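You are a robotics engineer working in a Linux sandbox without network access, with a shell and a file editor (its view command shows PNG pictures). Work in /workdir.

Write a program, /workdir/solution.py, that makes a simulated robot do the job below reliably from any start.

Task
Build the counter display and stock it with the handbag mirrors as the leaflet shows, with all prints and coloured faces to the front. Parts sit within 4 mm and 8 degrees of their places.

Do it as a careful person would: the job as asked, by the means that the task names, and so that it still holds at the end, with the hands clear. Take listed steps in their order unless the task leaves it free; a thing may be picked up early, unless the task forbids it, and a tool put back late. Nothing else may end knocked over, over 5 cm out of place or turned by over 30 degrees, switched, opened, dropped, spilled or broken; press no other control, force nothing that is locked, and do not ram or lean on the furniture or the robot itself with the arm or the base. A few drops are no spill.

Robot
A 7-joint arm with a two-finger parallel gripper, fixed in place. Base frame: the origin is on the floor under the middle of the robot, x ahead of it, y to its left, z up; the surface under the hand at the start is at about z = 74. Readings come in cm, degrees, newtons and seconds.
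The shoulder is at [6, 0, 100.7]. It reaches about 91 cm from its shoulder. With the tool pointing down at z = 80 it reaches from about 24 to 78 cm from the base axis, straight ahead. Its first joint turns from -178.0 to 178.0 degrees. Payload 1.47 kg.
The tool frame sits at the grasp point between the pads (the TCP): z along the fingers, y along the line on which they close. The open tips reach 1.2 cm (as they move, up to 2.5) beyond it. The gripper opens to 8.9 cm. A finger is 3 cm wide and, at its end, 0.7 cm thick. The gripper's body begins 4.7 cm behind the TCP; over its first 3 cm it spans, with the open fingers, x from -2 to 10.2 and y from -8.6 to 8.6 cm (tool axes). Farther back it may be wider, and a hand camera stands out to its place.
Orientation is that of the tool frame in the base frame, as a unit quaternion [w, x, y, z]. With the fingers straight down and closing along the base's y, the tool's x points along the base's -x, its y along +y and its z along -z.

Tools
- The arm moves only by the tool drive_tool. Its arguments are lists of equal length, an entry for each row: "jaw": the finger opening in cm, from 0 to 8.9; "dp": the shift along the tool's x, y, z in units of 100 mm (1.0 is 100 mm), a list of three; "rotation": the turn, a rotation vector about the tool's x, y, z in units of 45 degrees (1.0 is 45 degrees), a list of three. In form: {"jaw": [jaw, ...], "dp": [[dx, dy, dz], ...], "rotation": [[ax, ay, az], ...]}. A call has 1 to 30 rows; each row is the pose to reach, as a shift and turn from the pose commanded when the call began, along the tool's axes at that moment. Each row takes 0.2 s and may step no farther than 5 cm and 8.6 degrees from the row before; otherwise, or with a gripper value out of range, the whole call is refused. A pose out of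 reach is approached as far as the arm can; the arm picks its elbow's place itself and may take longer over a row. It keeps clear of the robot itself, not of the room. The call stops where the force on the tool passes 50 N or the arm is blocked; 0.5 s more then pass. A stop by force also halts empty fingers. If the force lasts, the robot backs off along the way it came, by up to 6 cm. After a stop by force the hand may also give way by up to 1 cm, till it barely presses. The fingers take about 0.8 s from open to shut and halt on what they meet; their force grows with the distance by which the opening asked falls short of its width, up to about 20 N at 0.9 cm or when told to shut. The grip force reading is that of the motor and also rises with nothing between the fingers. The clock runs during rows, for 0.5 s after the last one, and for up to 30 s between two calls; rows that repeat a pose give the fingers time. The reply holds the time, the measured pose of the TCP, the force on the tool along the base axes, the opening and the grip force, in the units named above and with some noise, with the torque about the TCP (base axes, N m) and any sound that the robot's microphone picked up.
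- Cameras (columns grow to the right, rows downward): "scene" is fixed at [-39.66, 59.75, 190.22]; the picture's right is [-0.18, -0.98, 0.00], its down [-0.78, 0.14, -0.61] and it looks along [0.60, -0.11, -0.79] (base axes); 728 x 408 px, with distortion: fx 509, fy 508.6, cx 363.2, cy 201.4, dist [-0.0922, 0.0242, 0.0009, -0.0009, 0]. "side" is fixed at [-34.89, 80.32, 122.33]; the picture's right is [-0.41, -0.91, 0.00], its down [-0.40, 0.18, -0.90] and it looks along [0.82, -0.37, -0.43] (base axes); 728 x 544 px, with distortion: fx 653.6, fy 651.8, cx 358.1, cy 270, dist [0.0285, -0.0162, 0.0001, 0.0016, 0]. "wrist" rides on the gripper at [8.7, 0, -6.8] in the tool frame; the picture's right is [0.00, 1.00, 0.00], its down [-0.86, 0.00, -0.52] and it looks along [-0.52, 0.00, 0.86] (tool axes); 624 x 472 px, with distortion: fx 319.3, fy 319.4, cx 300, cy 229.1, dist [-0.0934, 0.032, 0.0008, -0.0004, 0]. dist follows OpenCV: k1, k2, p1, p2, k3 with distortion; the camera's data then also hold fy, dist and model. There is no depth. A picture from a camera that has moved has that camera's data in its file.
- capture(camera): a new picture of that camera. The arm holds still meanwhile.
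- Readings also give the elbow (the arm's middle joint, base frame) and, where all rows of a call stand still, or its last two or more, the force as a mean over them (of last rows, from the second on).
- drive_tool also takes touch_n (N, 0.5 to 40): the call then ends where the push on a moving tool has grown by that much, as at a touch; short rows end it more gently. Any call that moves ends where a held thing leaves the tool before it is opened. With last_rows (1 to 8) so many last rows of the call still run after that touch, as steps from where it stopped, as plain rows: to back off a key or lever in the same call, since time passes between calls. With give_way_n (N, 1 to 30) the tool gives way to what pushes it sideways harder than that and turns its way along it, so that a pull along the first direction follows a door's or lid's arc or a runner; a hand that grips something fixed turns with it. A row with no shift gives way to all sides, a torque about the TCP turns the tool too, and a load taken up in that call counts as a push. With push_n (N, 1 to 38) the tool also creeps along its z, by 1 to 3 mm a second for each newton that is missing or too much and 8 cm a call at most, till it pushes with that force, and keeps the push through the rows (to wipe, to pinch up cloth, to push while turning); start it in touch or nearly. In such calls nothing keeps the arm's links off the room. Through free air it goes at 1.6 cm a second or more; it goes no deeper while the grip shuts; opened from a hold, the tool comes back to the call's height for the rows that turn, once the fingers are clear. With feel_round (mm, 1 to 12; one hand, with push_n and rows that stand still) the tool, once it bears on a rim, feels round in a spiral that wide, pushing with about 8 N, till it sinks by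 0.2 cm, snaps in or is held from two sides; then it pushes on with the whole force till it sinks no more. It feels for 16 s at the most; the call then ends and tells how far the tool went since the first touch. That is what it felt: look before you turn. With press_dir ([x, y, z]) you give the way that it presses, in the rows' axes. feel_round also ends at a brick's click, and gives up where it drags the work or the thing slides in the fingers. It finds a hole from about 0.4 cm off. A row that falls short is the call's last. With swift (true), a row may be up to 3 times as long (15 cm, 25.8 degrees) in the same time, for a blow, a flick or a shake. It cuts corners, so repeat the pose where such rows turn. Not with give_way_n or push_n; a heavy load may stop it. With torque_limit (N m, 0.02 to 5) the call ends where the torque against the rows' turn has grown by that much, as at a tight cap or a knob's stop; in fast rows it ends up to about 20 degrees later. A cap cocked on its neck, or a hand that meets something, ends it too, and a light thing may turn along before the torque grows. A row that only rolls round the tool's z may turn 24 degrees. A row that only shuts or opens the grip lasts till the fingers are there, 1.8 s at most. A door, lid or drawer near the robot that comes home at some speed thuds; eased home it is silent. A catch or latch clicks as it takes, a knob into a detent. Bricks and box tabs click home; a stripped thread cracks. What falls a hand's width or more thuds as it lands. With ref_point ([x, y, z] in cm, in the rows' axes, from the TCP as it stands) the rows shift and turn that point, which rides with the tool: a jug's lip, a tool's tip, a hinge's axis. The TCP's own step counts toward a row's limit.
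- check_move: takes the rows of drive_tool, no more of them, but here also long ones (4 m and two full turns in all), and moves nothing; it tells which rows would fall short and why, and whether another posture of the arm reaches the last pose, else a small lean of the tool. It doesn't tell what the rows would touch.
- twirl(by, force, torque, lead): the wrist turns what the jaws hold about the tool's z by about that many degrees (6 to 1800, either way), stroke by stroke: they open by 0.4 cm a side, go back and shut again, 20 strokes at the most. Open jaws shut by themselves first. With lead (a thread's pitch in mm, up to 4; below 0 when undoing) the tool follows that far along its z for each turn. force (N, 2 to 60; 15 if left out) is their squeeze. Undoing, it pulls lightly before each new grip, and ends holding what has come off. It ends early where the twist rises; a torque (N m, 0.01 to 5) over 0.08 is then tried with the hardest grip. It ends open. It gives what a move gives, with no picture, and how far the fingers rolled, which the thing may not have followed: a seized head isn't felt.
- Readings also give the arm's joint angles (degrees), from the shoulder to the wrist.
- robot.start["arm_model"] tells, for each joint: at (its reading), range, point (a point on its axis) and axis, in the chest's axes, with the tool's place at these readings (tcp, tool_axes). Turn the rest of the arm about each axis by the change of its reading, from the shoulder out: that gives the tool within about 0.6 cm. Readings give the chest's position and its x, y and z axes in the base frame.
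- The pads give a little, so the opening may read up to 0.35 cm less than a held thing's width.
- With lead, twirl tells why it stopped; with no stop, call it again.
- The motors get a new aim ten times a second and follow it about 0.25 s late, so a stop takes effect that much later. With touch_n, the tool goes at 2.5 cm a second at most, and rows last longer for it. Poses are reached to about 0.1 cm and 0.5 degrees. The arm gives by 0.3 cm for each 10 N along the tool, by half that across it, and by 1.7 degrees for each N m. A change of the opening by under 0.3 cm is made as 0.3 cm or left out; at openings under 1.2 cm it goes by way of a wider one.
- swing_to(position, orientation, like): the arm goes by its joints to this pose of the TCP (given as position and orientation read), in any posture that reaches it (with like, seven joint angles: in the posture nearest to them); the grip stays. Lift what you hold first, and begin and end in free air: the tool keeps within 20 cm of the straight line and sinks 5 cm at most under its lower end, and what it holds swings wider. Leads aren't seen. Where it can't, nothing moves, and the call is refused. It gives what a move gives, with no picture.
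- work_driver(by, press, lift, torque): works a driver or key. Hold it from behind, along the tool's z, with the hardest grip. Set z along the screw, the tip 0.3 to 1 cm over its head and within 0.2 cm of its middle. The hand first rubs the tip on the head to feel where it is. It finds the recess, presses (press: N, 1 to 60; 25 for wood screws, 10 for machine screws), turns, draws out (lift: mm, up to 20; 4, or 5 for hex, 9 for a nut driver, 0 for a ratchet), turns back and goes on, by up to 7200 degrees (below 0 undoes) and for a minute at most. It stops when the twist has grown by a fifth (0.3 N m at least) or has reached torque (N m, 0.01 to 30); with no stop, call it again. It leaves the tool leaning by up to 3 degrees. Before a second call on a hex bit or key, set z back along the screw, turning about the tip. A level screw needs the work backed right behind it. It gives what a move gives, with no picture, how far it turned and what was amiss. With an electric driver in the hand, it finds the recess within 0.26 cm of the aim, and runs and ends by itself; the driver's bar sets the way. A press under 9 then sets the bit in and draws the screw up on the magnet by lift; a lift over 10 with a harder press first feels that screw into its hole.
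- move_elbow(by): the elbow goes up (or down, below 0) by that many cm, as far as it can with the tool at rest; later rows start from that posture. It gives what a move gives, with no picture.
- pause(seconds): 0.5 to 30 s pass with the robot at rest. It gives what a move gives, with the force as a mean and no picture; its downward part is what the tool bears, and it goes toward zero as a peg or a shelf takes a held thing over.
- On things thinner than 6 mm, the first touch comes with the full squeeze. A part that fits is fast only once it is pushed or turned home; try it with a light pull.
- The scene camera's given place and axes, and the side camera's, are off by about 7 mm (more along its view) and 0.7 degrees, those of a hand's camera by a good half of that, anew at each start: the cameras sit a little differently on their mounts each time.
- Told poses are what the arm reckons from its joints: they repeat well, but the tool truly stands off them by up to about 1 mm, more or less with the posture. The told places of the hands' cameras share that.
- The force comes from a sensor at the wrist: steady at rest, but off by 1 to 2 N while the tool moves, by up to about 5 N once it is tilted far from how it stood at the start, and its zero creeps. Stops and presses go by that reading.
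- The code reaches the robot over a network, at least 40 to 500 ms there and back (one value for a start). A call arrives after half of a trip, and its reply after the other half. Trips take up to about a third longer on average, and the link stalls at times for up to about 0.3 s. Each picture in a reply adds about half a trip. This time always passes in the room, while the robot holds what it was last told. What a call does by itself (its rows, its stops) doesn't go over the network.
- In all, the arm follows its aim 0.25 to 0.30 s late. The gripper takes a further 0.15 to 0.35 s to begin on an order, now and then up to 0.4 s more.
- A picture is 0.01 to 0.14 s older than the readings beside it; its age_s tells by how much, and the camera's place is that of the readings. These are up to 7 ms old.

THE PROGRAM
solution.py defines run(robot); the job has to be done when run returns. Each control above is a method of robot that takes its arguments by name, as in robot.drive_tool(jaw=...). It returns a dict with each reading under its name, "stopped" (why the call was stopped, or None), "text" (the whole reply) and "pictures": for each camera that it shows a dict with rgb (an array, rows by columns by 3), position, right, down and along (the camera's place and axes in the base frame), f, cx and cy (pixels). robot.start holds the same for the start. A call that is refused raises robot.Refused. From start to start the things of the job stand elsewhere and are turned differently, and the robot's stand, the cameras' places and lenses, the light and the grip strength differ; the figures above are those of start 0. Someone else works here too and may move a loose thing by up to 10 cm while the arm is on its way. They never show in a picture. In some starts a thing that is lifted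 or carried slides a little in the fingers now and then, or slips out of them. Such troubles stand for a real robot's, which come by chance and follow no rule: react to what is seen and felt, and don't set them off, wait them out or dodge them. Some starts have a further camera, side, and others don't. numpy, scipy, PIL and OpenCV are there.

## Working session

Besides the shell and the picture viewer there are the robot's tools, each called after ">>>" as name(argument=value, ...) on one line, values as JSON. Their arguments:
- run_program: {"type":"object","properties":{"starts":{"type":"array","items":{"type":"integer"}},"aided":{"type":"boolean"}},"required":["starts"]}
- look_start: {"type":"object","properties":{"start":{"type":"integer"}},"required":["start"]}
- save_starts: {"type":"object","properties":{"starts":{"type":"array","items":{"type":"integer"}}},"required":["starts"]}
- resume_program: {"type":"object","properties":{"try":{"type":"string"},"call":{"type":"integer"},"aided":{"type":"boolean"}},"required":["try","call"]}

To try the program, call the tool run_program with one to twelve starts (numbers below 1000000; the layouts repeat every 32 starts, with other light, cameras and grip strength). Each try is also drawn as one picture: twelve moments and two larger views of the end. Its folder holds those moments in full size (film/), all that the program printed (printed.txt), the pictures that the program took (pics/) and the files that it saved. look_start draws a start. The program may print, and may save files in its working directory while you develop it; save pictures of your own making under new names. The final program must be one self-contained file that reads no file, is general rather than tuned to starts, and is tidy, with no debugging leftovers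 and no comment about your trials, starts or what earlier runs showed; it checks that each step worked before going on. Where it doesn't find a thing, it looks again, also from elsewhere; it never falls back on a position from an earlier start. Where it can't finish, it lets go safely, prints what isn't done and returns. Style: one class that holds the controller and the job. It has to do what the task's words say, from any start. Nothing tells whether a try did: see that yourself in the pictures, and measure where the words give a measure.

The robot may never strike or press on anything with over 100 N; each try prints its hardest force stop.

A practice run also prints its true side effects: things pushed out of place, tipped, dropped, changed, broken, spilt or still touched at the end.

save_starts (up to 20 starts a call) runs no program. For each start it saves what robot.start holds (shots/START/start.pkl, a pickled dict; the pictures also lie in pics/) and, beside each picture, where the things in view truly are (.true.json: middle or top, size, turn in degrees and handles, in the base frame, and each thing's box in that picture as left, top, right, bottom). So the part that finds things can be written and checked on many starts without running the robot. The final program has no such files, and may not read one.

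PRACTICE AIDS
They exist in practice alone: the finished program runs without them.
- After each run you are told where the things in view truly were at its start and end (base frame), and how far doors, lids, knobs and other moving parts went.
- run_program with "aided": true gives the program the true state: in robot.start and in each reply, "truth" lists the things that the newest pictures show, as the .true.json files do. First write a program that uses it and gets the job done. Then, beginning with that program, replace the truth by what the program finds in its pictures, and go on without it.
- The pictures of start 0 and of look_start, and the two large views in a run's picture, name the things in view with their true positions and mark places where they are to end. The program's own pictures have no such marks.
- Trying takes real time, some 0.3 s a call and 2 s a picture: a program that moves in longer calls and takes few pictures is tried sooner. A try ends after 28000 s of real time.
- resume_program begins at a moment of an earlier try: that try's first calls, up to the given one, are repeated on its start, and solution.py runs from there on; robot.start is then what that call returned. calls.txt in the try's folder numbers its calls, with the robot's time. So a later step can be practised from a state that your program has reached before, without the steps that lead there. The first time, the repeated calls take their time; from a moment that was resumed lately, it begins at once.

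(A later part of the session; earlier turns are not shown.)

>>> run_program(starts=[112,113,114,115,116,117,118,119,120,121,122,123])

```text
start 112: the program ran to its end; ended at 882 s after 543 calls; force stops 0; side effects: none; picture: runs/026_start112/film.png
truly, at the start (base frame, cm): display base middle [41.1, 2.3, 75.0], turned 0.0 degrees; stepped side middle [54.5, 28.3, 80.4], turned -71.0 degrees; sign post middle [51.8, 33.2, 84.3], turned 109.0 degrees; stepped side middle [56.1, 23.6, 80.4], turned -71.0 degrees; sign post middle [55.3, 37.8, 84.3], turned 109.0 degrees; slotted step middle [25.9, -29.7, 74.9], turned -94.0 degrees; slotted step middle [33.9, -28.3, 74.9], turned -96.0 degrees; slotted step middle [41.7, -24.0, 74.9], turned -86.0 degrees; header sign middle [60.9, -16.8, 76.7], turned -88.0 degrees; price ticket middle [49.1, -30.7, 76.5], turned -89.0 degrees; handbag mirror middle [27.7, 37.7, 77.6], turned -98.0 degrees; handbag mirror middle [31.8, 37.1, 77.6], turned -98.0 degrees; handbag mirror middle [36.0, 36.5, 77.6], turned -98.0 degrees; handbag mirror middle [30.7, 29.7, 77.6], turned -98.0 degrees; handbag mirror middle [34.9, 29.1, 77.6], turned -98.0 degrees; handbag mirror middle [26.6, 30.3, 77.6], turned -98.0 degrees
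truly, at the end (base frame, cm): display base middle [41.1, 2.3, 75.0], turned 0.0 degrees; stepped side middle [52.4, 2.2, 80.1], turned 0.0 degrees; sign post middle [49.7, 10.3, 84.4], turned 0.0 degrees; stepped side middle [30.0, 2.4, 80.1], turned 0.0 degrees; sign post middle [32.7, 10.4, 84.4], turned 180.0 degrees; slotted step middle [41.3, 6.6, 85.0], turned 0.0 degrees; slotted step middle [41.2, 2.4, 82.0], turned 180.0 degrees; slotted step middle [41.2, -1.8, 79.0], turned 0.0 degrees; header sign middle [41.2, 10.3, 93.9], turned 0.0 degrees; price ticket middle [41.2, -5.9, 76.8], turned 0.0 degrees; handbag mirror middle [41.3, 6.5, 87.7], turned 0.0 degrees; handbag mirror middle [48.0, 6.6, 87.7], turned -1.0 degrees; handbag mirror middle [41.3, 2.4, 84.7], turned 0.0 degrees; handbag mirror middle [34.6, 2.5, 84.7], turned 0.0 degrees; handbag mirror middle [47.9, -1.8, 81.7], turned 0.0 degrees; handbag mirror middle [48.0, 2.3, 84.7], turned 0.0 degrees
The display is built and stocked.
! t 882.1 views 136

start 113: the program ran to its end; ended at 921 s after 550 calls; force stops 0; side effects: none; picture: runs/026_start113/film.png
truly, at the start (base frame, cm): display base middle [53.5, 34.0, 75.0], turned -137.0 degrees; stepped side middle [39.3, 52.2, 80.4], turned -59.0 degrees; sign post middle [35.6, 56.4, 84.3], turned 121.0 degrees; stepped side middle [41.9, 47.9, 80.4], turned -59.0 degrees; sign post middle [38.1, 61.6, 84.3], turned 121.0 degrees; slotted step middle [54.8, -2.4, 74.9], turned 137.0 degrees; slotted step middle [62.0, -0.6, 74.9], turned -48.0 degrees; slotted step middle [70.2, 3.4, 74.9], turned -47.0 degrees; header sign middle [74.4, 24.1, 76.7], turned -36.0 degrees; price ticket middle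 [73.2, 11.0, 76.5], turned -43.0 degrees; handbag mirror middle [11.1, 43.0, 77.6], turned -52.0 degrees; handbag mirror middle [14.4, 45.6, 77.6], turned -52.0 degrees; handbag mirror middle [17.7, 48.2, 77.6], turned -52.0 degrees; handbag mirror middle [19.1, 39.7, 77.6], turned -52.0 degrees; handbag mirror middle [22.4, 42.3, 77.6], turned -52.0 degrees; handbag mirror middle [15.8, 37.1, 77.6], turned -52.0 degrees
truly, at the end (base frame, cm): display base middle [53.5, 34.0, 75.0], turned -137.0 degrees; stepped side middle [45.4, 26.3, 80.1], turned -137.0 degrees; sign post middle [65.2, 33.9, 84.4], turned -17.0 degrees; stepped side middle [61.8, 41.6, 80.1], turned -137.0 degrees; sign post middle [52.7, 22.3, 84.4], turned -107.0 degrees; slotted step middle [50.7, 36.9, 79.0], turned 43.0 degrees; slotted step middle [53.6, 33.8, 82.0], turned -137.0 degrees; slotted step middle [56.4, 30.8, 85.0], turned 43.0 degrees; header sign middle [58.9, 28.1, 93.9], turned -137.0 degrees; price ticket middle [47.9, 40.0, 76.8], turned -137.0 degrees; handbag mirror middle [48.7, 29.3, 84.7], turned -137.0 degrees; handbag mirror middle [58.5, 38.4, 84.7], turned -137.0 degrees; handbag mirror middle [61.3, 35.3, 87.7], turned -138.0 degrees; handbag mirror middle [51.5, 26.2, 87.7], turned -138.0 degrees; handbag mirror middle [53.6, 33.8, 84.7], turned -137.0 degrees; handbag mirror middle [56.3, 30.7, 87.7], turned -137.0 degrees
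The display is built and stocked.
! t 920.5 views 138

start 114: the program ran to its end; ended at 855 s after 508 calls; force stops 0; side effects: none; picture: runs/026_start114/film.png
truly, at the start (base frame, cm): display base middle [47.8, 35.5, 75.0], turned -43.0 degrees; stepped side middle [30.8, 60.6, 80.4], turned -26.0 degrees; sign post middle [25.4, 62.1, 84.3], turned 154.0 degrees; stepped side middle [35.3, 58.4, 80.4], turned -26.0 degrees; sign post middle [24.6, 67.8, 84.3], turned 154.0 degrees; slotted step middle [41.4, 11.7, 74.9], turned -52.0 degrees; slotted step middle [58.8, 4.4, 74.9], turned -42.0 degrees; slotted step middle [66.9, 10.7, 74.9], turned -38.0 degrees; header sign middle [75.2, 25.1, 77.2], turned -50.0 degrees; price ticket middle [71.6, 22.1, 76.5], turned -50.0 degrees; handbag mirror middle [8.0, 48.5, 77.6], turned -57.0 degrees; handbag mirror middle [11.5, 50.8, 77.6], turned -57.0 degrees; handbag mirror middle [15.0, 53.1, 77.6], turned -57.0 degrees; handbag mirror middle [15.6, 44.5, 77.6], turned -57.0 degrees; handbag mirror middle [19.1, 46.9, 77.6], turned -57.0 degrees; handbag mirror middle [12.1, 42.2, 77.6], turned -57.0 degrees
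truly, at the end (base frame, cm): display base middle [47.8, 35.5, 75.0], turned -43.0 degrees; stepped side middle [55.9, 27.8, 80.1], turned -44.0 degrees; sign post middle [47.2, 47.2, 84.4], turned 136.0 degrees; stepped side middle [39.6, 43.2, 80.1], turned -43.0 degrees; sign post middle [59.4, 35.5, 84.4], turned 17.0 degrees; slotted step middle [50.7, 38.5, 85.0], turned -43.0 degrees; slotted step middle [47.8, 35.5, 82.0], turned 136.0 degrees; slotted step middle [44.9, 32.5, 79.0], turned -43.0 degrees; header sign middle [53.4, 41.3, 93.9], turned -44.0 degrees; price ticket middle [42.1, 29.6, 76.8], turned -44.0 degrees; handbag mirror middle [50.8, 38.5, 87.7], turned -43.0 degrees; handbag mirror middle [55.7, 33.9, 87.7], turned -43.0 degrees; handbag mirror middle [45.8, 43.1, 87.7], turned -43.0 degrees; handbag mirror middle [43.1, 40.0, 84.7], turned -43.0 degrees; handbag mirror middle [47.9, 35.4, 84.7], turned -43.0 degrees; handbag mirror middle [52.8, 30.8, 84.7], turned -44.0 degrees
The display is built and stocked.
! t 854.5 views 125

start 115: the program ran to its end; ended at 966 s after 508 calls; force stops 0; side effects: none; picture: runs/026_start115/film.png
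truly, at the start (base frame, cm): display base middle [43.2, 37.8, 75.0], turned -37.0 degrees; stepped side middle [32.1, 62.5, 80.4], turned -54.0 degrees; sign post middle [28.0, 66.4, 84.3], turned 126.0 degrees; stepped side middle [35.0, 58.5, 80.4], turned -54.0 degrees; sign post middle [30.0, 71.8, 84.3], turned 126.0 degrees; slotted step middle [47.9, 11.5, 74.9], turned 135.0 degrees; slotted step middle [63.0, 9.3, 74.9], turned -45.0 degrees; slotted step middle [66.0, 14.8, 74.9], turned -45.0 degrees; header sign middle [73.1, 32.5, 76.7], turned 145.0 degrees; price ticket middle [67.2, 21.9, 76.5], turned -47.0 degrees; handbag mirror middle [7.1, 57.1, 77.6], turned -58.0 degrees; handbag mirror middle [10.7, 59.4, 77.6], turned -58.0 degrees; handbag mirror middle [14.2, 61.6, 77.6], turned -58.0 degrees; handbag mirror middle [14.7, 53.0, 77.6], turned -58.0 degrees; handbag mirror middle [18.2, 55.3, 77.6], turned -58.0 degrees; handbag mirror middle [11.1, 50.8, 77.6], turned -58.0 degrees
truly, at the end (base frame, cm): display base middle [43.2, 37.8, 75.0], turned -37.0 degrees; stepped side middle [52.1, 31.1, 80.1], turned -38.0 degrees; sign post middle [41.3, 49.4, 84.4], turned -7.0 degrees; stepped side middle [34.3, 44.7, 80.1], turned -37.0 degrees; sign post middle [54.7, 39.0, 84.4], turned 143.0 degrees; slotted step middle [40.6, 34.5, 79.0], turned 143.0 degrees; slotted step middle [43.2, 38.0, 82.0], turned 143.0 degrees; slotted step middle [45.8, 41.2, 85.0], turned -37.0 degrees; header sign middle [48.0, 44.2, 93.9], turned -38.0 degrees; price ticket middle [38.2, 31.3, 76.8], turned -37.0 degrees; handbag mirror middle [45.7, 41.2, 87.7], turned -37.0 degrees; handbag mirror middle [51.1, 37.1, 87.7], turned -37.0 degrees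; handbag mirror middle [40.4, 45.3, 87.7], turned -37.0 degrees; handbag mirror middle [37.9, 42.1, 84.7], turned -38.0 degrees; handbag mirror middle [43.1, 38.0, 84.7], turned -37.0 degrees; handbag mirror middle [48.5, 33.9, 84.7], turned -37.0 degrees
The display is built and stocked.
! t 965.9 views 125

start 116: the program ran to its end; ended at 801 s after 508 calls; force stops 0; side effects: none; picture: runs/026_start116/film.png
truly, at the start (base frame, cm): display base middle [43.2, -1.0, 75.0], turned 88.0 degrees; stepped side middle [59.0, 32.3, 80.4], turned -102.0 degrees; sign post middle [59.2, 37.9, 84.3], turned 78.0 degrees; stepped side middle [58.0, 27.4, 80.4], turned -102.0 degrees; sign post middle [64.5, 40.0, 84.3], turned 78.0 degrees; slotted step middle [31.6, -29.3, 74.9], turned -91.0 degrees; slotted step middle [37.7, -32.5, 74.9], turned -89.0 degrees; slotted step middle [46.9, -31.4, 74.9], turned -87.0 degrees; header sign middle [66.6, -28.8, 76.7], turned 101.0 degrees; price ticket middle [58.2, -32.4, 76.5], turned -84.0 degrees; handbag mirror middle [33.1, 36.5, 77.6], turned -78.0 degrees; handbag mirror middle [37.2, 37.4, 77.6], turned -78.0 degrees; handbag mirror middle [41.3, 38.2, 77.6], turned -78.0 degrees; handbag mirror middle [38.7, 30.0, 77.6], turned -78.0 degrees; handbag mirror middle [42.8, 30.9, 77.6], turned -78.0 degrees; handbag mirror middle [34.6, 29.2, 77.6], turned -78.0 degrees
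truly, at the end (base frame, cm): display base middle [43.2, -1.0, 75.0], turned 88.0 degrees; stepped side middle [43.7, 10.1, 80.1], turned 88.0 degrees; sign post middle [34.9, -9.3, 84.4], turned -2.0 degrees; stepped side middle [42.9, -12.3, 80.1], turned 88.0 degrees; sign post middle [35.5, 7.7, 84.4], turned 58.0 degrees; slotted step middle [39.1, -1.0, 85.0], turned 88.0 degrees; slotted step middle [47.4, -1.2, 79.0], turned -92.0 degrees; slotted step middle [43.3, -1.1, 82.0], turned -92.0 degrees; header sign middle [35.3, -0.8, 93.9], turned 88.0 degrees; price ticket middle [51.4, -1.4, 76.8], turned 87.0 degrees; handbag mirror middle [39.1, -1.1, 87.7], turned 88.0 degrees; handbag mirror middle [39.3, 5.6, 87.7], turned 88.0 degrees; handbag mirror middle [38.9, -7.7, 87.7], turned 88.0 degrees; handbag mirror middle [43.1, -7.9, 84.7], turned 88.0 degrees; handbag mirror middle [43.3, -1.1, 84.7], turned 88.0 degrees; handbag mirror middle [43.6, 5.6, 84.7], turned 88.0 degrees
The display is built and stocked.
! t 800.8 views 125

start 117: the program ran to its end; ended at 859 s after 515 calls; force stops 0; side effects: none; picture: runs/026_start117/film.png
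truly, at the start (base frame, cm): display base middle [49.8, 0.7, 75.0], turned -29.0 degrees; stepped side middle [54.0, 31.8, 80.4], turned -76.0 degrees; sign post middle [51.6, 36.9, 84.3], turned 104.0 degrees; stepped side middle [55.2, 27.0, 80.4], turned -76.0 degrees; sign post middle [55.5, 41.2, 84.3], turned 104.0 degrees; slotted step middle [28.9, -0.1, 74.9], turned 93.0 degrees; slotted step middle [31.1, -30.0, 74.9], turned -87.0 degrees; slotted step middle [40.9, -33.2, 74.9], turned -95.0 degrees; header sign middle [65.2, -26.2, 76.7], turned -83.0 degrees; price ticket middle [50.4, -33.9, 76.5], turned -78.0 degrees; handbag mirror middle [30.8, 39.0, 77.6], turned -100.0 degrees; handbag mirror middle [35.0, 38.2, 77.6], turned -100.0 degrees; handbag mirror middle [39.1, 37.5, 77.6], turned -100.0 degrees; handbag mirror middle [33.7, 30.8, 77.6], turned -100.0 degrees; handbag mirror middle [37.8, 30.1, 77.6], turned -100.0 degrees; handbag mirror middle [29.5, 31.6, 77.6], turned -100.0 degrees
truly, at the end (base frame, cm): display base middle [49.8, 0.7, 75.0], turned -29.0 degrees; stepped side middle [59.6, -4.8, 80.1], turned -29.0 degrees; sign post middle [46.1, 11.7, 84.4], turned -110.0 degrees; stepped side middle [39.9, 5.9, 80.1], turned -29.0 degrees; sign post middle [61.0, 3.6, 84.4], turned 156.0 degrees; slotted step middle [51.8, 4.2, 85.0], turned -29.0 degrees; slotted step middle [49.8, 0.5, 82.0], turned 151.0 degrees; slotted step middle [47.8, -3.1, 79.0], turned 151.0 degrees; header sign middle [53.6, 7.6, 93.9], turned -29.0 degrees; price ticket middle [45.8, -6.6, 76.8], turned -28.0 degrees; handbag mirror middle [55.6, -2.7, 84.7], turned -29.0 degrees; handbag mirror middle [57.7, 1.0, 87.7], turned -29.0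 degrees; handbag mirror middle [45.9, 7.4, 87.7], turned -29.0 degrees; handbag mirror middle [43.9, 3.7, 84.7], turned -29.0 degrees; handbag mirror middle [49.7, 0.5, 84.7], turned -29.0 degrees; handbag mirror middle [51.8, 4.1, 87.7], turned -29.0 degrees
The display is built and stocked.
! t 858.6 views 127

start 118: the program ran to its end; ended at 1007 s after 589 calls; force stops 0; side effects: none; picture: runs/026_start118/film.png
truly, at the start (base frame, cm): display base middle [50.6, 11.6, 75.0], turned -6.0 degrees; stepped side middle [60.3, 34.4, 80.4], turned -87.0 degrees; sign post middle [59.0, 39.8, 84.3], turned 93.0 degrees; stepped side middle [60.5, 29.4, 80.4], turned -87.0 degrees; sign post middle [63.7, 43.2, 84.3], turned 93.0 degrees; slotted step middle [33.6, -25.9, 74.9], turned -87.0 degrees; slotted step middle [41.4, -25.1, 74.9], turned -95.0 degrees; slotted step middle [54.2, -3.9, 74.9], turned -177.0 degrees; header sign middle [65.8, -19.0, 76.7], turned 87.0 degrees; price ticket middle [54.1, -24.5, 76.5], turned -82.0 degrees; handbag mirror middle [33.7, 44.7, 77.6], turned -86.0 degrees; handbag mirror middle [37.9, 45.0, 77.6], turned -86.0 degrees; handbag mirror middle [42.1, 45.3, 77.6], turned -86.0 degrees; handbag mirror middle [38.5, 37.5, 77.6], turned -86.0 degrees; handbag mirror middle [42.6, 37.8, 77.6], turned -86.0 degrees; handbag mirror middle [34.3, 37.2, 77.6], turned -86.0 degrees
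truly, at the end (base frame, cm): display base middle [50.6, 11.6, 75.0], turned -6.0 degrees; stepped side middle [61.7, 10.5, 80.1], turned -6.0 degrees; sign post middle [42.9, 20.4, 84.4], turned 54.0 degrees; stepped side middle [39.4, 12.8, 80.1], turned -6.0 degrees; sign post middle [59.8, 18.7, 84.4], turned -36.0 degrees; slotted step middle [50.6, 11.7, 82.0], turned 174.0 degrees; slotted step middle [50.1, 7.5, 79.0], turned 174.0 degrees; slotted step middle [51.0, 15.9, 85.0], turned -6.0 degrees; header sign middle [51.4, 19.6, 93.9], turned -6.0 degrees; price ticket middle [49.8, 3.4, 76.8], turned -6.0 degrees; handbag mirror middle [43.5, 8.2, 81.7], turned -6.0 degrees; handbag mirror middle [50.2, 7.6, 81.7], turned -6.0 degrees; handbag mirror middle [50.6, 11.7, 84.7], turned -6.0 degrees; handbag mirror middle [44.0, 12.4, 84.7], turned -6.0 degrees; handbag mirror middle [44.3, 16.6, 87.7], turned -6.0 degrees; handbag mirror middle [51.1, 15.9, 87.7], turned -6.0 degrees
The display is built and stocked.
! t 1007.1 views 146

start 119: the program ran to its end; ended at 869 s after 513 calls; force stops 0; side effects: none; picture: runs/026_start119/film.png
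truly, at the start (base frame, cm): display base middle [45.7, 5.2, 75.0], turned -10.0 degrees; stepped side middle [58.0, 32.6, 80.4], turned -97.0 degrees; sign post middle [57.6, 38.2, 84.3], turned 83.0 degrees; stepped side middle [57.4, 27.6, 80.4], turned -97.0 degrees; sign post middle [62.8, 40.8, 84.3], turned 83.0 degrees; slotted step middle [25.6, -17.2, 74.9], turned 93.0 degrees; slotted step middle [34.2, -28.5, 74.9], turned -90.0 degrees; slotted step middle [40.7, -26.1, 74.9], turned -89.0 degrees; header sign middle [61.6, -25.2, 76.7], turned 102.0 degrees; price ticket middle [49.3, -20.6, 76.5], turned -94.0 degrees; handbag mirror middle [27.8, 42.4, 77.6], turned -87.0 degrees; handbag mirror middle [32.0, 42.7, 77.6], turned -87.0 degrees; handbag mirror middle [36.2, 42.9, 77.6], turned -87.0 degrees; handbag mirror middle [32.4, 35.2, 77.6], turned -87.0 degrees; handbag mirror middle [36.6, 35.4, 77.6], turned -87.0 degrees; handbag mirror middle [28.3, 34.9, 77.6], turned -87.0 degrees
truly, at the end (base frame, cm): display base middle [45.7, 5.2, 75.0], turned -10.0 degrees; stepped side middle [56.7, 3.2, 80.1], turned -10.0 degrees; sign post middle [38.8, 14.6, 84.4], turned -101.0 degrees; stepped side middle [34.7, 7.3, 80.1], turned -10.0 degrees; sign post middle [55.5, 11.5, 84.4], turned -41.0 degrees; slotted step middle [46.5, 9.3, 85.0], turned 170.0 degrees; slotted step middle [45.6, 5.2, 82.0], turned -11.0 degrees; slotted step middle [45.0, 1.0, 79.0], turned -11.0 degrees; header sign middle [47.2, 13.0, 93.9], turned -11.0 degrees; price ticket middle [44.1, -2.8, 76.8], turned -10.0 degrees; handbag mirror middle [46.5, 9.2, 87.7], turned -10.0 degrees; handbag mirror middle [53.1, 8.1, 87.7], turned -11.0 degrees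; handbag mirror middle [39.9, 10.4, 87.7], turned -11.0 degrees; handbag mirror middle [39.0, 6.4, 84.7], turned -10.0 degrees; handbag mirror middle [45.6, 5.2, 84.7], turned -10.0 degrees; handbag mirror middle [52.3, 3.9, 84.7], turned -11.0 degrees
The display is built and stocked.
! t 869.4 views 125

start 120: the program ran to its end; ended at 981 s after 519 calls; force stops 0; side effects: none; picture: runs/026_start120/film.png
truly, at the start (base frame, cm): display base middle [43.5, 44.7, 75.0], turned 55.0 degrees; stepped side middle [33.4, 67.3, 80.4], turned -49.0 degrees; sign post middle [29.0, 70.8, 84.3], turned 131.0 degrees; stepped side middle [36.6, 63.5, 80.4], turned -49.0 degrees; sign post middle [30.6, 76.4, 84.3], turned 131.0 degrees; slotted step middle [45.0, 12.0, 74.9], turned -34.0 degrees; slotted step middle [57.1, 12.1, 74.9], turned -48.0 degrees; slotted step middle [63.1, 19.8, 74.9], turned -46.0 degrees; header sign middle [69.4, 32.2, 77.2], turned -30.0 degrees; price ticket middle [67.1, 28.1, 76.5], turned -30.0 degrees; handbag mirror middle [5.9, 61.2, 77.6], turned -45.0 degrees; handbag mirror middle [8.9, 64.2, 77.6], turned -45.0 degrees; handbag mirror middle [11.9, 67.2, 77.6], turned -45.0 degrees; handbag mirror middle [14.2, 58.9, 77.6], turned -45.0 degrees; handbag mirror middle [17.2, 61.9, 77.6], turned -45.0 degrees; handbag mirror middle [11.2, 55.9, 77.6], turned -45.0 degrees
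truly, at the end (base frame, cm): display base middle [43.5, 44.7, 75.0], turned 55.0 degrees; stepped side middle [50.0, 54.0, 80.1], turned 55.0 degrees; sign post middle [32.1, 42.4, 84.4], turned 25.0 degrees; stepped side middle [37.1, 35.6, 80.1], turned 55.0 degrees; sign post middle [41.9, 56.3, 84.4], turned 55.0 degrees; slotted step middle [43.6, 44.8, 82.0], turned -125.0 degrees; slotted step middle [47.0, 42.4, 79.0], turned -125.0 degrees; slotted step middle [40.2, 47.3, 85.0], turned -125.0 degrees; header sign middle [37.1, 49.4, 93.9], turned 55.0 degrees; price ticket middle [50.3, 40.0, 76.8], turned 55.0 degrees; handbag mirror middle [40.2, 47.3, 87.7], turned 55.0 degrees; handbag mirror middle [39.8, 39.4, 84.7], turned 55.0 degrees; handbag mirror middle [43.7, 44.9, 84.7], turned 54.0 degrees; handbag mirror middle [44.0, 52.9, 87.7], turned 55.0 degrees; handbag mirror middle [36.4, 41.8, 87.7], turned 55.0 degrees; handbag mirror middle [43.1, 36.9, 81.7], turned 55.0 degrees
The display is built and stocked.
! t 981.3 views 127

start 121: the program ran to its end; ended at 983 s after 517 calls; force stops 0; side effects: none; picture: runs/026_start121/film.png
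truly, at the start (base frame, cm): display base middle [44.3, 33.6, 75.0], turned 30.0 degrees; stepped side middle [32.6, 58.5, 80.4], turned -65.0 degrees; sign post middle [29.4, 63.1, 84.3], turned 115.0 degrees; stepped side middle [34.7, 54.0, 80.4], turned -65.0 degrees; sign post middle [32.4, 68.0, 84.3], turned 115.0 degrees; slotted step middle [52.0, 0.5, 74.9], turned -46.0 degrees; slotted step middle [62.3, 1.7, 74.9], turned -46.0 degrees; slotted step middle [63.8, 9.3, 74.9], turned -40.0 degrees; header sign middle [64.5, 39.7, 76.7], turned 135.0 degrees; price ticket middle [77.1, 14.0, 76.5], turned -7.0 degrees; handbag mirror middle [9.5, 48.0, 77.6], turned -39.0 degrees; handbag mirror middle [12.1, 51.2, 77.6], turned -39.0 degrees; handbag mirror middle [14.8, 54.5, 77.6], turned -39.0 degrees; handbag mirror middle [17.9, 46.5, 77.6], turned -39.0 degrees; handbag mirror middle [20.6, 49.7, 77.6], turned -39.0 degrees; handbag mirror middle [15.3, 43.2, 77.6], turned -39.0 degrees
truly, at the end (base frame, cm): display base middle [44.3, 33.6, 75.0], turned 30.0 degrees; stepped side middle [54.0, 39.3, 80.1], turned 30.0 degrees; sign post middle [32.9, 36.4, 84.4], turned 90.0 degrees; stepped side middle [34.6, 28.1, 80.1], turned 30.0 degrees; sign post middle [47.7, 44.8, 84.4], turned 0.0 degrees; slotted step middle [46.4, 30.1, 79.0], turned 30.0 degrees; slotted step middle [44.3, 33.8, 82.0], turned 30.0 degrees; slotted step middle [42.2, 37.4, 85.0], turned 30.0 degrees; header sign middle [40.3, 40.5, 93.9], turned 29.0 degrees; price ticket middle [48.4, 26.6, 76.8], turned 30.0 degrees; handbag mirror middle [42.3, 37.5, 87.7], turned 30.0 degrees; handbag mirror middle [48.1, 40.9, 87.7], turned 30.0 degrees; handbag mirror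 middle [36.5, 34.1, 87.7], turned 30.0 degrees; handbag mirror middle [38.5, 30.5, 84.7], turned 30.0 degrees; handbag mirror middle [44.3, 33.8, 84.7], turned 30.0 degrees; handbag mirror middle [50.2, 37.2, 84.7], turned 30.0 degrees
The display is built and stocked.
! t 983.1 views 127

start 122: the program ran to its end; ended at 735 s after 483 calls; force stops 0; side effects: none; picture: runs/026_start122/film.png
truly, at the start (base frame, cm): display base middle [42.4, 42.1, 75.0], turned -137.0 degrees; stepped side middle [36.1, 66.4, 80.4], turned -29.0 degrees; sign post middle [30.8, 68.2, 84.3], turned 151.0 degrees; stepped side middle [40.5, 64.0, 80.4], turned -29.0 degrees; sign post middle [30.4, 74.0, 84.3], turned 151.0 degrees; slotted step middle [52.9, 8.4, 74.9], turned -46.0 degrees; slotted step middle [59.9, 11.6, 74.9], turned -46.0 degrees; slotted step middle [65.4, 15.5, 74.9], turned -47.0 degrees; header sign middle [66.9, 32.1, 77.2], turned -45.0 degrees; price ticket middle [63.6, 28.8, 76.5], turned -45.0 degrees; handbag mirror middle [7.6, 54.3, 77.6], turned -41.0 degrees; handbag mirror middle [10.3, 57.5, 77.6], turned -41.0 degrees; handbag mirror middle [13.1, 60.6, 77.6], turned -41.0 degrees; handbag mirror middle [16.0, 52.5, 77.6], turned -41.0 degrees; handbag mirror middle [18.7, 55.7, 77.6], turned -41.0 degrees; handbag mirror middle [13.2, 49.4, 77.6], turned -41.0 degrees
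truly, at the end (base frame, cm): display base middle [42.4, 42.1, 75.0], turned -137.0 degrees; stepped side middle [34.2, 34.6, 80.1], turned -137.0 degrees; sign post middle [54.1, 42.2, 84.4], turned 163.0 degrees; stepped side middle [50.5, 49.9, 80.1], turned -137.0 degrees; sign post middle [41.6, 30.5, 84.4], turned -107.0 degrees; slotted step middle [39.5, 45.3, 79.0], turned 43.0 degrees; slotted step middle [45.3, 39.2, 85.0], turned -137.0 degrees; slotted step middle [42.4, 42.3, 82.0], turned -137.0 degrees; header sign middle [47.8, 36.3, 93.9], turned -137.0 degrees; price ticket middle [36.8, 48.2, 76.8], turned -137.0 degrees; handbag mirror middle [45.2, 39.3, 87.7], turned -137.0 degrees; handbag mirror middle [40.4, 34.6, 87.7], turned -137.0 degrees; handbag mirror middle [50.1, 43.9, 87.7], turned -137.0 degrees; handbag mirror middle [47.3, 47.0, 84.7], turned -137.0 degrees; handbag mirror middle [42.4, 42.4, 84.7], turned -137.0 degrees; handbag mirror middle [37.4, 37.8, 84.7], turned -137.0 degrees
The display is built and stocked.
! t 734.6 views 125

start 123: the program ran to its end; ended at 999 s after 552 calls; force stops 0; side effects: none; picture: runs/026_start123/film.png
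truly, at the start (base frame, cm): display base middle [58.4, 6.6, 75.0], turned 87.0 degrees; stepped side middle [57.2, 37.2, 80.4], turned -110.0 degrees; sign post middle [58.2, 42.7, 84.3], turned 70.0 degrees; stepped side middle [55.4, 32.6, 80.4], turned -110.0 degrees; sign post middle [63.8, 44.1, 84.3], turned 70.0 degrees; slotted step middle [32.9, -28.2, 74.9], turned -93.0 degrees; slotted step middle [39.1, -25.5, 74.9], turned -90.0 degrees; slotted step middle [46.2, -27.0, 74.9], turned -85.0 degrees; header sign middle [68.6, -19.7, 76.7], turned -87.0 degrees; price ticket middle [54.9, -23.7, 76.5], turned -82.0 degrees; handbag mirror middle [34.0, 40.7, 77.6], turned -89.0 degrees; handbag mirror middle [38.2, 40.7, 77.6], turned -89.0 degrees; handbag mirror middle [42.4, 40.8, 77.6], turned -89.0 degrees; handbag mirror middle [38.3, 33.2, 77.6], turned -89.0 degrees; handbag mirror middle [42.5, 33.3, 77.6], turned -89.0 degrees; handbag mirror middle [34.1, 33.2, 77.6], turned -89.0 degrees
truly, at the end (base frame, cm): display base middle [58.4, 6.6, 75.0], turned 87.0 degrees; stepped side middle [59.1, 17.9, 80.1], turned 87.0 degrees; sign post middle [49.9, -1.4, 84.5], turned -3.0 degrees; stepped side middle [57.8, -4.5, 80.1], turned 87.0 degrees; sign post middle [50.9, 15.6, 84.5], turned -63.0 degrees; slotted step middle [54.3, 7.0, 85.0], turned -93.0 degrees; slotted step middle [58.5, 6.6, 82.0], turned -93.0 degrees; slotted step middle [62.7, 6.4, 79.0], turned 87.0 degrees; header sign middle [50.4, 7.0, 93.9], turned 87.0 degrees; price ticket middle [66.6, 6.2, 76.8], turned 87.0 degrees; handbag mirror middle [54.4, 6.9, 87.7], turned 87.0 degrees; handbag mirror middle [54.7, 13.6, 87.7], turned 87.0 degrees; handbag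 mirror middle [54.0, 0.3, 87.7], turned 87.0 degrees; handbag mirror middle [58.1, -0.1, 84.7], turned 87.0 degrees; handbag mirror middle [58.5, 6.6, 84.7], turned 87.0 degrees; handbag mirror middle [62.3, -0.3, 81.7], turned 87.0 degrees
The display is built and stocked.
! t 999.3 views 141
```

```bash
cd /workdir; python3 dev/st.py 26 | cut -c1-260; ls runs/026_start115 runs/026_start115/film; cat runs/026_start115/printed.txt | head; grep -h "REFUSED" runs/026_*/log.txt | head -5; ls dev
```

```text
## 026_start112
   rigsid >seat c0 w0.8g0 [12 tries]
## 026_start113
   lefpos >seat c0 w1.4g0 <there is no clear way.> >slot 2 c9 w1.4g0 >seat c0 w1.4g0 <there is no clear way.> >slot 2 c10 w1.4g0 >seat c0 w1.4g0
## 026_start114
## 026_start115
## 026_start116
## 026_start117
## 026_start118
   topste >seat c1 w3.6g0 <step slipped out of fingers.> F(v44 0.91) >seat c1 w3.6g0
   heasig >seat c0 w0.5g0 <header slipped out of fingers.> F(v78 0.86) >seat c0 w0.5g0
## 026_start119
## 026_start120
## 026_start121
## 026_start122
## 026_start123
   botste >seat c1 w3.6g0 <step is not where it was.> F(v35 0.79) >seat c0 w3.6g0
runs/026_start115:
calls.txt
film
film.png
log.txt
pics
printed.txt
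solution.py
v

runs/026_start115/film:
00_0s.png
01_54s.png
02_82s.png
03_123s.png
04_173s.png
05_242s.png
06_300s.png
07_414s.png
08_571s.png
09_748s.png
10_832s.png
11_966s.png
The display is built and stocked.
! t 965.9 views 125
__pycache__
best.pkl
build.sh
core.py
core_021.py
core_v1.py
dr.py
exp1.py
exp10.py
exp2.py
exp3.py
exp4.py
exp5.py
exp6.py
exp7.py
exp8.py
exp9.py
fv.py
h16.npy
hooks.py
lg.py
lib0.py
m1.py
m2.py
m3.py
m4.py
m5.py
m6.py
m7.py
meas.py
mock.py
mv.py
sheet.py
sl.py
st.py
st1.py
t_b1.py
t_cal.py
t_cal2.py
t_cal3.py
t_dbg.py
t_drop.py
t_drop2.py
t_entry.py
t_f1.py
t_f2.py
t_fall.py
t_fin.py
t_fin2.py
t_h1.py
t_ik.py
t_loc.py
t_m1.py
t_m2.py
t_m3.py
t_m4.py
t_m5.py
t_mast.py
t_p1.py
t_plan.py
t_post.py
t_prop.py
t_q.py
t_r1.py
t_r2.py
t_s1.py
t_sl.py
t_sv.py
tr.py
vs.py
```

```bash
cd /workdir; awk '/== right side/,/== bottom step/' runs/026_start112/log.txt | grep -v "glide 0.5\|reply t" | cut -c1-190 | head -64; echo; awk '/== left post/,/== right post/' runs/026_start113/log.txt | grep -v "glide 0.5\|reply t\|   fit" | cut -c1-250
```

```text
== right side t 110.2
 plan side -> right side cost 0.34 pinch [0.0, 3.7, 6.2] w 0.8 gcost 0 look [-0.  1. -0.] z [ 0. -0. -1.] worldz [-0.  0. -1.] -> [-0.  0. -1.] open 2.4 0.0s
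   fit parts rack+3 v[19] share 0.85 n 373 d [0.02, 0.04, 0.02, 0.07, -0.14, 0.08] sd [0.01, 0.01, 0.01, 0.05, 0.07, 0.06] 0.2s
   fit side+0 v[19] share 0.90 n 146 d [0.0, 0.08, -0.0, 0.24, -0.05, -0.04] sd [0.01, 0.02, 0.02, 0.1, 0.08, 0.07] 0.0s
   fit parts rack+3 v[20] share 0.89 n 211 d [-0.03, -0.02, -0.02, -0.02, 0.08, -0.05] sd [0.01, 0.0, 0.01, 0.04, 0.05, 0.04] 0.2s
   fit side+0 v[20] share 0.85 n 83 d [0.01, 0.01, -0.01, 0.07, 0.06, 0.14] sd [0.03, 0.02, 0.02, 0.12, 0.07, 0.22] 0.1s
     shut 0.79 28.0 [0.15 0.37 0.03]
   fit side*+0 v[21] share 0.70 n 67 d [-0.01, -0.01, -0.01, 0.17, 0.08, -0.03] sd [0.02, 0.02, 0.01, 0.08, 0.18, 0.46] 0.1s
   fit side*+0 v[21] share 0.80 n 68 d [-0.02, -0.01, -0.68, 0.21, -0.28, -0.05] sd [0.02, 0.02, 0.03, 0.08, 0.18, 0.46] 0.0s
   fit base+1 v[22] share 0.88 n 205 d [-0.07, -0.06, -0.01, -0.02, 0.03, -0.03] sd [0.01, 0.01, 0.02, 0.1, 0.08, 0.04] 0.6s
   fit side*+0 v[22] share 0.81 n 67 d [-0.05, -0.01, -0.01, 0.1, -0.1, -0.07] sd [0.01, 0.02, 0.01, 0.09, 0.15, 0.46] 0.1s
   fit side*+0 v[22] share 0.84 n 68 d [-0.02, -0.01, -0.75, 0.14, -1.33, -0.05] sd [0.02, 0.02, 0.02, 0.09, 0.17, 0.46] 0.1s
   fit base+1 v[23] share 0.89 n 134 d [0.08, 0.01, 0.02, 0.04, -0.14, 0.08] sd [0.01, 0.01, 0.02, 0.1, 0.09, 0.06] 0.1s
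   fit side*+0 v[23] share 0.79 n 68 d [-0.02, -0.01, -0.0, 0.13, -0.13, -0.06] sd [0.01, 0.02, 0.01, 0.09, 0.16, 0.46] 0.0s
   fit side*+0 v[23] share 0.83 n 68 d [-0.02, -0.01, -0.75, 0.18, -1.27, -0.07] sd [0.02, 0.02, 0.02, 0.09, 0.17, 0.46] 0.0s
     glide 0.1 {'touch_n': 5} err [0.01, -0.01, 1.68, -0.1, 0.26, 0.01] F [-0.1  0.3 -0.1]
   fit base+1 v[24] share 0.91 n 131 d [-0.01, -0.04, -0.01, -0.01, -0.0, 0.02] sd [0.01, 0.01, 0.02, 0.1, 0.09, 0.06] 0.2s
   fit side*+0 v[24] share 0.81 n 67 d [-0.02, -0.01, -0.0, 0.12, -0.12, -0.05] sd [0.01, 0.02, 0.01, 0.09, 0.16, 0.46] 0.0s
   fit side*+0 v[24] share 0.84 n 68 d [-0.03, -0.01, -0.75, 0.19, -1.27, -0.06] sd [0.02, 0.02, 0.02, 0.09, 0.19, 0.46] 0.0s
     glide 0.1 {'touch_n': 5} err [0.01, -0.06, 1.65, 0.15, 0.1, -0.24] F [-0.3  0.  -0.6]
   fit base+1 v[25] share 0.88 n 130 d [-0.01, 0.04, 0.0, 0.02, -0.0, -0.08] sd [0.01, 0.01, 0.02, 0.1, 0.09, 0.07] 0.2s
   fit side*+0 v[25] share 0.80 n 67 d [-0.05, -0.01, -0.01, 0.13, -0.12, -0.07] sd [0.01, 0.02, 0.01, 0.09, 0.15, 0.47] 0.0s
   fit side*+0 v[25] share 0.84 n 68 d [0.0, -0.0, -0.75, 0.22, -0.84, -0.05] sd [0.02, 0.02, 0.02, 0.09, 0.23, 0.46] 0.0s
     glide 0.1 {'touch_n': 5} err [0.04, 0.02, 1.78, 0.17, 0.1, -0.27] F [-0.2  0.6  0.1]
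   fit base+1 v[26] share 0.90 n 130 d [-0.02, -0.02, 0.01, -0.01, 0.01, 0.04] sd [0.01, 0.01, 0.02, 0.1, 0.1, 0.06] 0.2s
   fit side*+0 v[26] share 0.81 n 67 d [-0.02, -0.01, -0.0, 0.13, -0.11, -0.06] sd [0.01, 0.02, 0.01, 0.09, 0.16, 0.46] 0.0s
   fit side*+0 v[26] share 0.85 n 68 d [-0.03, -0.01, -0.75, 0.18, -1.28, -0.06] sd [0.02, 0.02, 0.02, 0.09, 0.19, 0.46] 0.0s
     glide 0.1 {'touch_n': 5} err [0.03, -0.05, 1.75, 0.15, 0.11, -0.17] F [-0.6 -0.1  0.1]
   fit base+1 v[27] share 0.90 n 131 d [0.02, -0.02, 0.01, 0.02, -0.01, 0.09] sd [0.01, 0.01, 0.02, 0.1, 0.09, 0.07] 0.2s
   fit side*+0 v[27] share 0.81 n 67 d [-0.02, -0.01, -0.0, 0.13, -0.13, -0.05] sd [0.01, 0.02, 0.01, 0.09, 0.15, 0.46] 0.0s
   fit side*+0 v[27] share 0.84 n 68 d [-0.02, -0.0, -0.75, 0.2, -1.24, -0.06] sd [0.02, 0.02, 0.02, 0.09, 0.19, 0.46] 0.0s
     glide 0.1 {'touch_n': 5} err [0.03, -0.04, 1.58, 0.34, 0.1, -0.06] F [-0.3  1.5 -0.9]
   fit base+1 v[28] share 0.90 n 129 d [0.01, 0.03, -0.02, -0.02, -0.01, -0.12] sd [0.01, 0.01, 0.02, 0.1, 0.09, 0.06] 0.3s
   fit side*+0 v[28] share 0.82 n 67 d [-0.02, -0.01, 0.0, 0.12, -0.12, -0.05] sd [0.01, 0.02, 0.01, 0.09, 0.16, 0.46] 0.1s
   fit side*+0 v[28] share 0.84 n 68 d [-0.02, -0.0, -0.75, 0.18, -1.23, -0.07] sd [0.02, 0.02, 0.02, 0.09, 0.16, 0.46] 0.1s
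     glide 0.1 {'touch_n': 5} err [0.01, -0.11, 1.62, 0.14, 0.1, -0.32] F [ 0.  -0.1 -0.6]
   fit base+1 v[29] share 0.88 n 131 d [0.0, -0.02, -0.01, 0.01, -0.0, 0.07] sd [0.01, 0.01, 0.02, 0.1, 0.09, 0.07] 0.2s
   fit side*+0 v[29] share 0.82 n 67 d [-0.02, -0.01, -0.0, 0.12, -0.12, -0.04] sd [0.01, 0.02, 0.01, 0.09, 0.15, 0.46] 0.0s
   fit side*+0 v[29] share 0.84 n 68 d [-0.03, -0.01, -0.75, 0.18, -1.32, -0.05] sd [0.02, 0.02, 0.02, 0.09, 0.19, 0.46] 0.0s
     glide 0.1 {'touch_n': 5} err [0.03, 0.04, 1.82, -0.16, -0.07, -0.2] F [0.1 0.3 0. ]
   fit base+1 v[30] share 0.88 n 131 d [-0.01, 0.01, 0.0, 0.02, 0.01, -0.1] sd [0.01, 0.01, 0.02, 0.1, 0.09, 0.06] 0.2s
   fit side*+0 v[30] share 0.80 n 67 d [-0.02, -0.01, -0.0, 0.11, -0.13, -0.05] sd [0.01, 0.02, 0.01, 0.09, 0.15, 0.46] 0.1s
   fit side*+0 v[30] share 0.82 n 68 d [-0.02, -0.0, -0.75, 0.17, -1.22, -0.06] sd [0.02, 0.02, 0.02, 0.09, 0.19, 0.46] 0.1s
     glide 0.1 {'touch_n': 5} err [0.05, -0.13, 1.76, -0.33, -0.06, -0.27] F [-0.1 -0.5  0.4]
   fit base+1 v[31] share 0.88 n 131 d [0.01, -0.0, 0.0, 0.02, -0.01, 0.01] sd [0.01, 0.01, 0.02, 0.1, 0.09, 0.06] 0.3s
   fit side*+0 v[31] share 0.80 n 67 d [-0.02, -0.01, -0.0, 0.11, -0.13, -0.05] sd [0.01, 0.02, 0.01, 0.09, 0.16, 0.46] 0.0s
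   fit side*+0 v[31] share 0.81 n 68 d [-0.01, -0.0, -0.71, 0.16, -0.38, -0.05] sd [0.02, 0.02, 0.03, 0.09, 0.19, 0.46] 0.0s
     glide 0.1 {'touch_n': 5} err [0.03, -0.0, 1.79, -0.52, -0.08, -0.25] F [0.1 0.3 0.1]
   fit base+1 v[32] share 0.89 n 130 d [-0.03, 0.01, 0.02, -0.0, 0.01, 0.04] sd [0.01, 0.01, 0.02, 0.1, 0.09, 0.06] 0.3s
   fit side*+0 v[32] share 0.79 n 68 d [-0.02, -0.01, 0.0, 0.13, -0.12, -0.04] sd [0.01, 0.02, 0.01, 0.09, 0.16, 0.46] 0.1s
   fit side*+0 v[32] share 0.83 n 68 d [-0.03, -0.0, -0.75, 0.2, -1.29, -0.06] sd [0.02, 0.02, 0.02, 0.09, 0.19, 0.46] 0.1s
     glide 0.1 {'touch_n': 5} err [0.02, -0.06, 1.68, -0.05, 0.09, -0.02] F [-0.5  0.3 -0.1]
   fit base+1 v[33] share 0.90 n 130 d [0.01, -0.01, 0.01, 0.03, 0.01, -0.05] sd [0.01, 0.01, 0.02, 0.1, 0.1, 0.07] 0.3s
   fit side*+0 v[33] share 0.80 n 68 d [-0.02, -0.01, -0.0, 0.13, -0.12, -0.04] sd [0.01, 0.02, 0.01, 0.09, 0.16, 0.46] 0.1s
   fit side*+0 v[33] share 0.83 n 68 d [-0.02, -0.0, -0.75, 0.2, -1.25, -0.06] sd [0.02, 0.02, 0.02, 0.08, 0.19, 0.46] 0.1s
     glide 0.1 {'touch_n': 5} err [0.01, 0.01, 1.76, -0.44, 0.02, -0.07] F [-0.1  0.5  0.1]
   fit base+1 v[34] share 0.90 n 130 d [0.02, -0.0, -0.0, -0.02, 0.03, 0.05] sd [0.01, 0.01, 0.02, 0.1, 0.09, 0.06] 0.2s
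   fit side*+0 v[34] share 0.79 n 68 d [-0.02, -0.01, -0.0, 0.13, -0.11, -0.03] sd [0.01, 0.02, 0.01, 0.09, 0.16, 0.46] 0.0s
   fit side*+0 v[34] share 0.85 n 68 d [-0.03, -0.01, -0.75, 0.19, -1.36, -0.05] sd [0.02, 0.02, 0.02, 0.08, 0.18, 0.46] 0.0s
     glide 0.1 {'touch_n': 5} err [0.04, -0.05, 0.81, -0.07, 0.1, -0.02] F [-0.3  0.3  0.3]
     seated [-0.09, 0.01, 0.03, -0.04, 0.07, -0.08]
   fit base+2 v[35] share 0.87 n 372 d [-0.04, 0.01, -0.02, 0.08, 0.05, -0.03] sd [0.01, 0.01, 0.01, 0.07, 0.06, 0.05] 0.5s
   fit side+0 v[35] share 0.89 n 131 d [-0.0, -0.03, -0.01, -0.13, 0.02, -0.02] sd [0.01, 0.03, 0.03, 0.12, 0.1, 0.08] 0.2s


== left post t 266.2
 plan post -> left post cost 0.25 pinch [0.0, 0.0, 14.4] w 1.4 gcost 0.0 look [-0. -1. -0.] z [ 0.  0. -1.] worldz [-0. -0. -1.] -> [-0.    0.01 -1.  ] open 3.2 1.9s
     shut 1.4 28.4 [-0.01  0.55  0.13]
Left post: there is no clear way.
 plan post -> slot 2 cost 9.37 pinch [0.0, 0.0, 14.4] w 1.4 gcost 0.0 look [-0. -1. -0.] z [ 0.  0. -1.] worldz [ 0.  0. -1.] -> [-0. -0. -1.] open 3.2 11.0s
     glide 0.1 {'touch_n': 5} err [0.01, 0.0, 0.84, -0.11, -0.06, -0.04] F [0.5 0.1 0.5]
     seated [-0.02, 0.02, 0.04, 0.05, -0.14, -0.03]
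 plan post -> left post cost 0.27 pinch [0.0, 0.0, 14.4] w 1.4 gcost 0.0 look [ 0.  1. -0.] z [-0. -0. -1.] worldz [ 0.  0. -1.] -> [-0.    0.01 -1.  ] open 3.2 0.5s
     shut 1.4 27.7 [ 0.    0.17 -0.12]
Left post: there is no clear way.
 plan post -> slot 2 cost 9.50 pinch [0.0, 0.0, 14.4] w 1.4 gcost 0.0 look [ 0.  1. -0.] z [-0. -0. -1.] worldz [ 0.  0. -1.] -> [-0.  0. -1.] open 3.2 6.4s
     glide 0.1 {'touch_n': 5} err [0.0, 0.0, 0.86, 0.06, 0.05, 0.21] F [0.3 0.4 0.7]
     seated [-0.03, -0.03, 0.06, -0.12, -0.13, 0.22]
 plan post -> left post cost 0.42 pinch [0.0, 0.0, 14.4] w 1.4 gcost 0.0 look [-0.   -0.98  0.17] z [-0.   -0.17 -0.98] worldz [-0.    0.17 -0.98] -> [ 0.05  0.17 -0.98] open 3.2 0.4s
     shut 1.4 27.6 [ 0.32  0.12 -0.12]
     glide 0.1 {'touch_n': 5} err [0.01, 0.03, 0.91, 0.09, 0.01, -0.04] F [0.5 0.5 0.5]
     seated [0.01, -0.05, 0.11, -0.11, -0.02, -0.03]

== right post t 403.6
```

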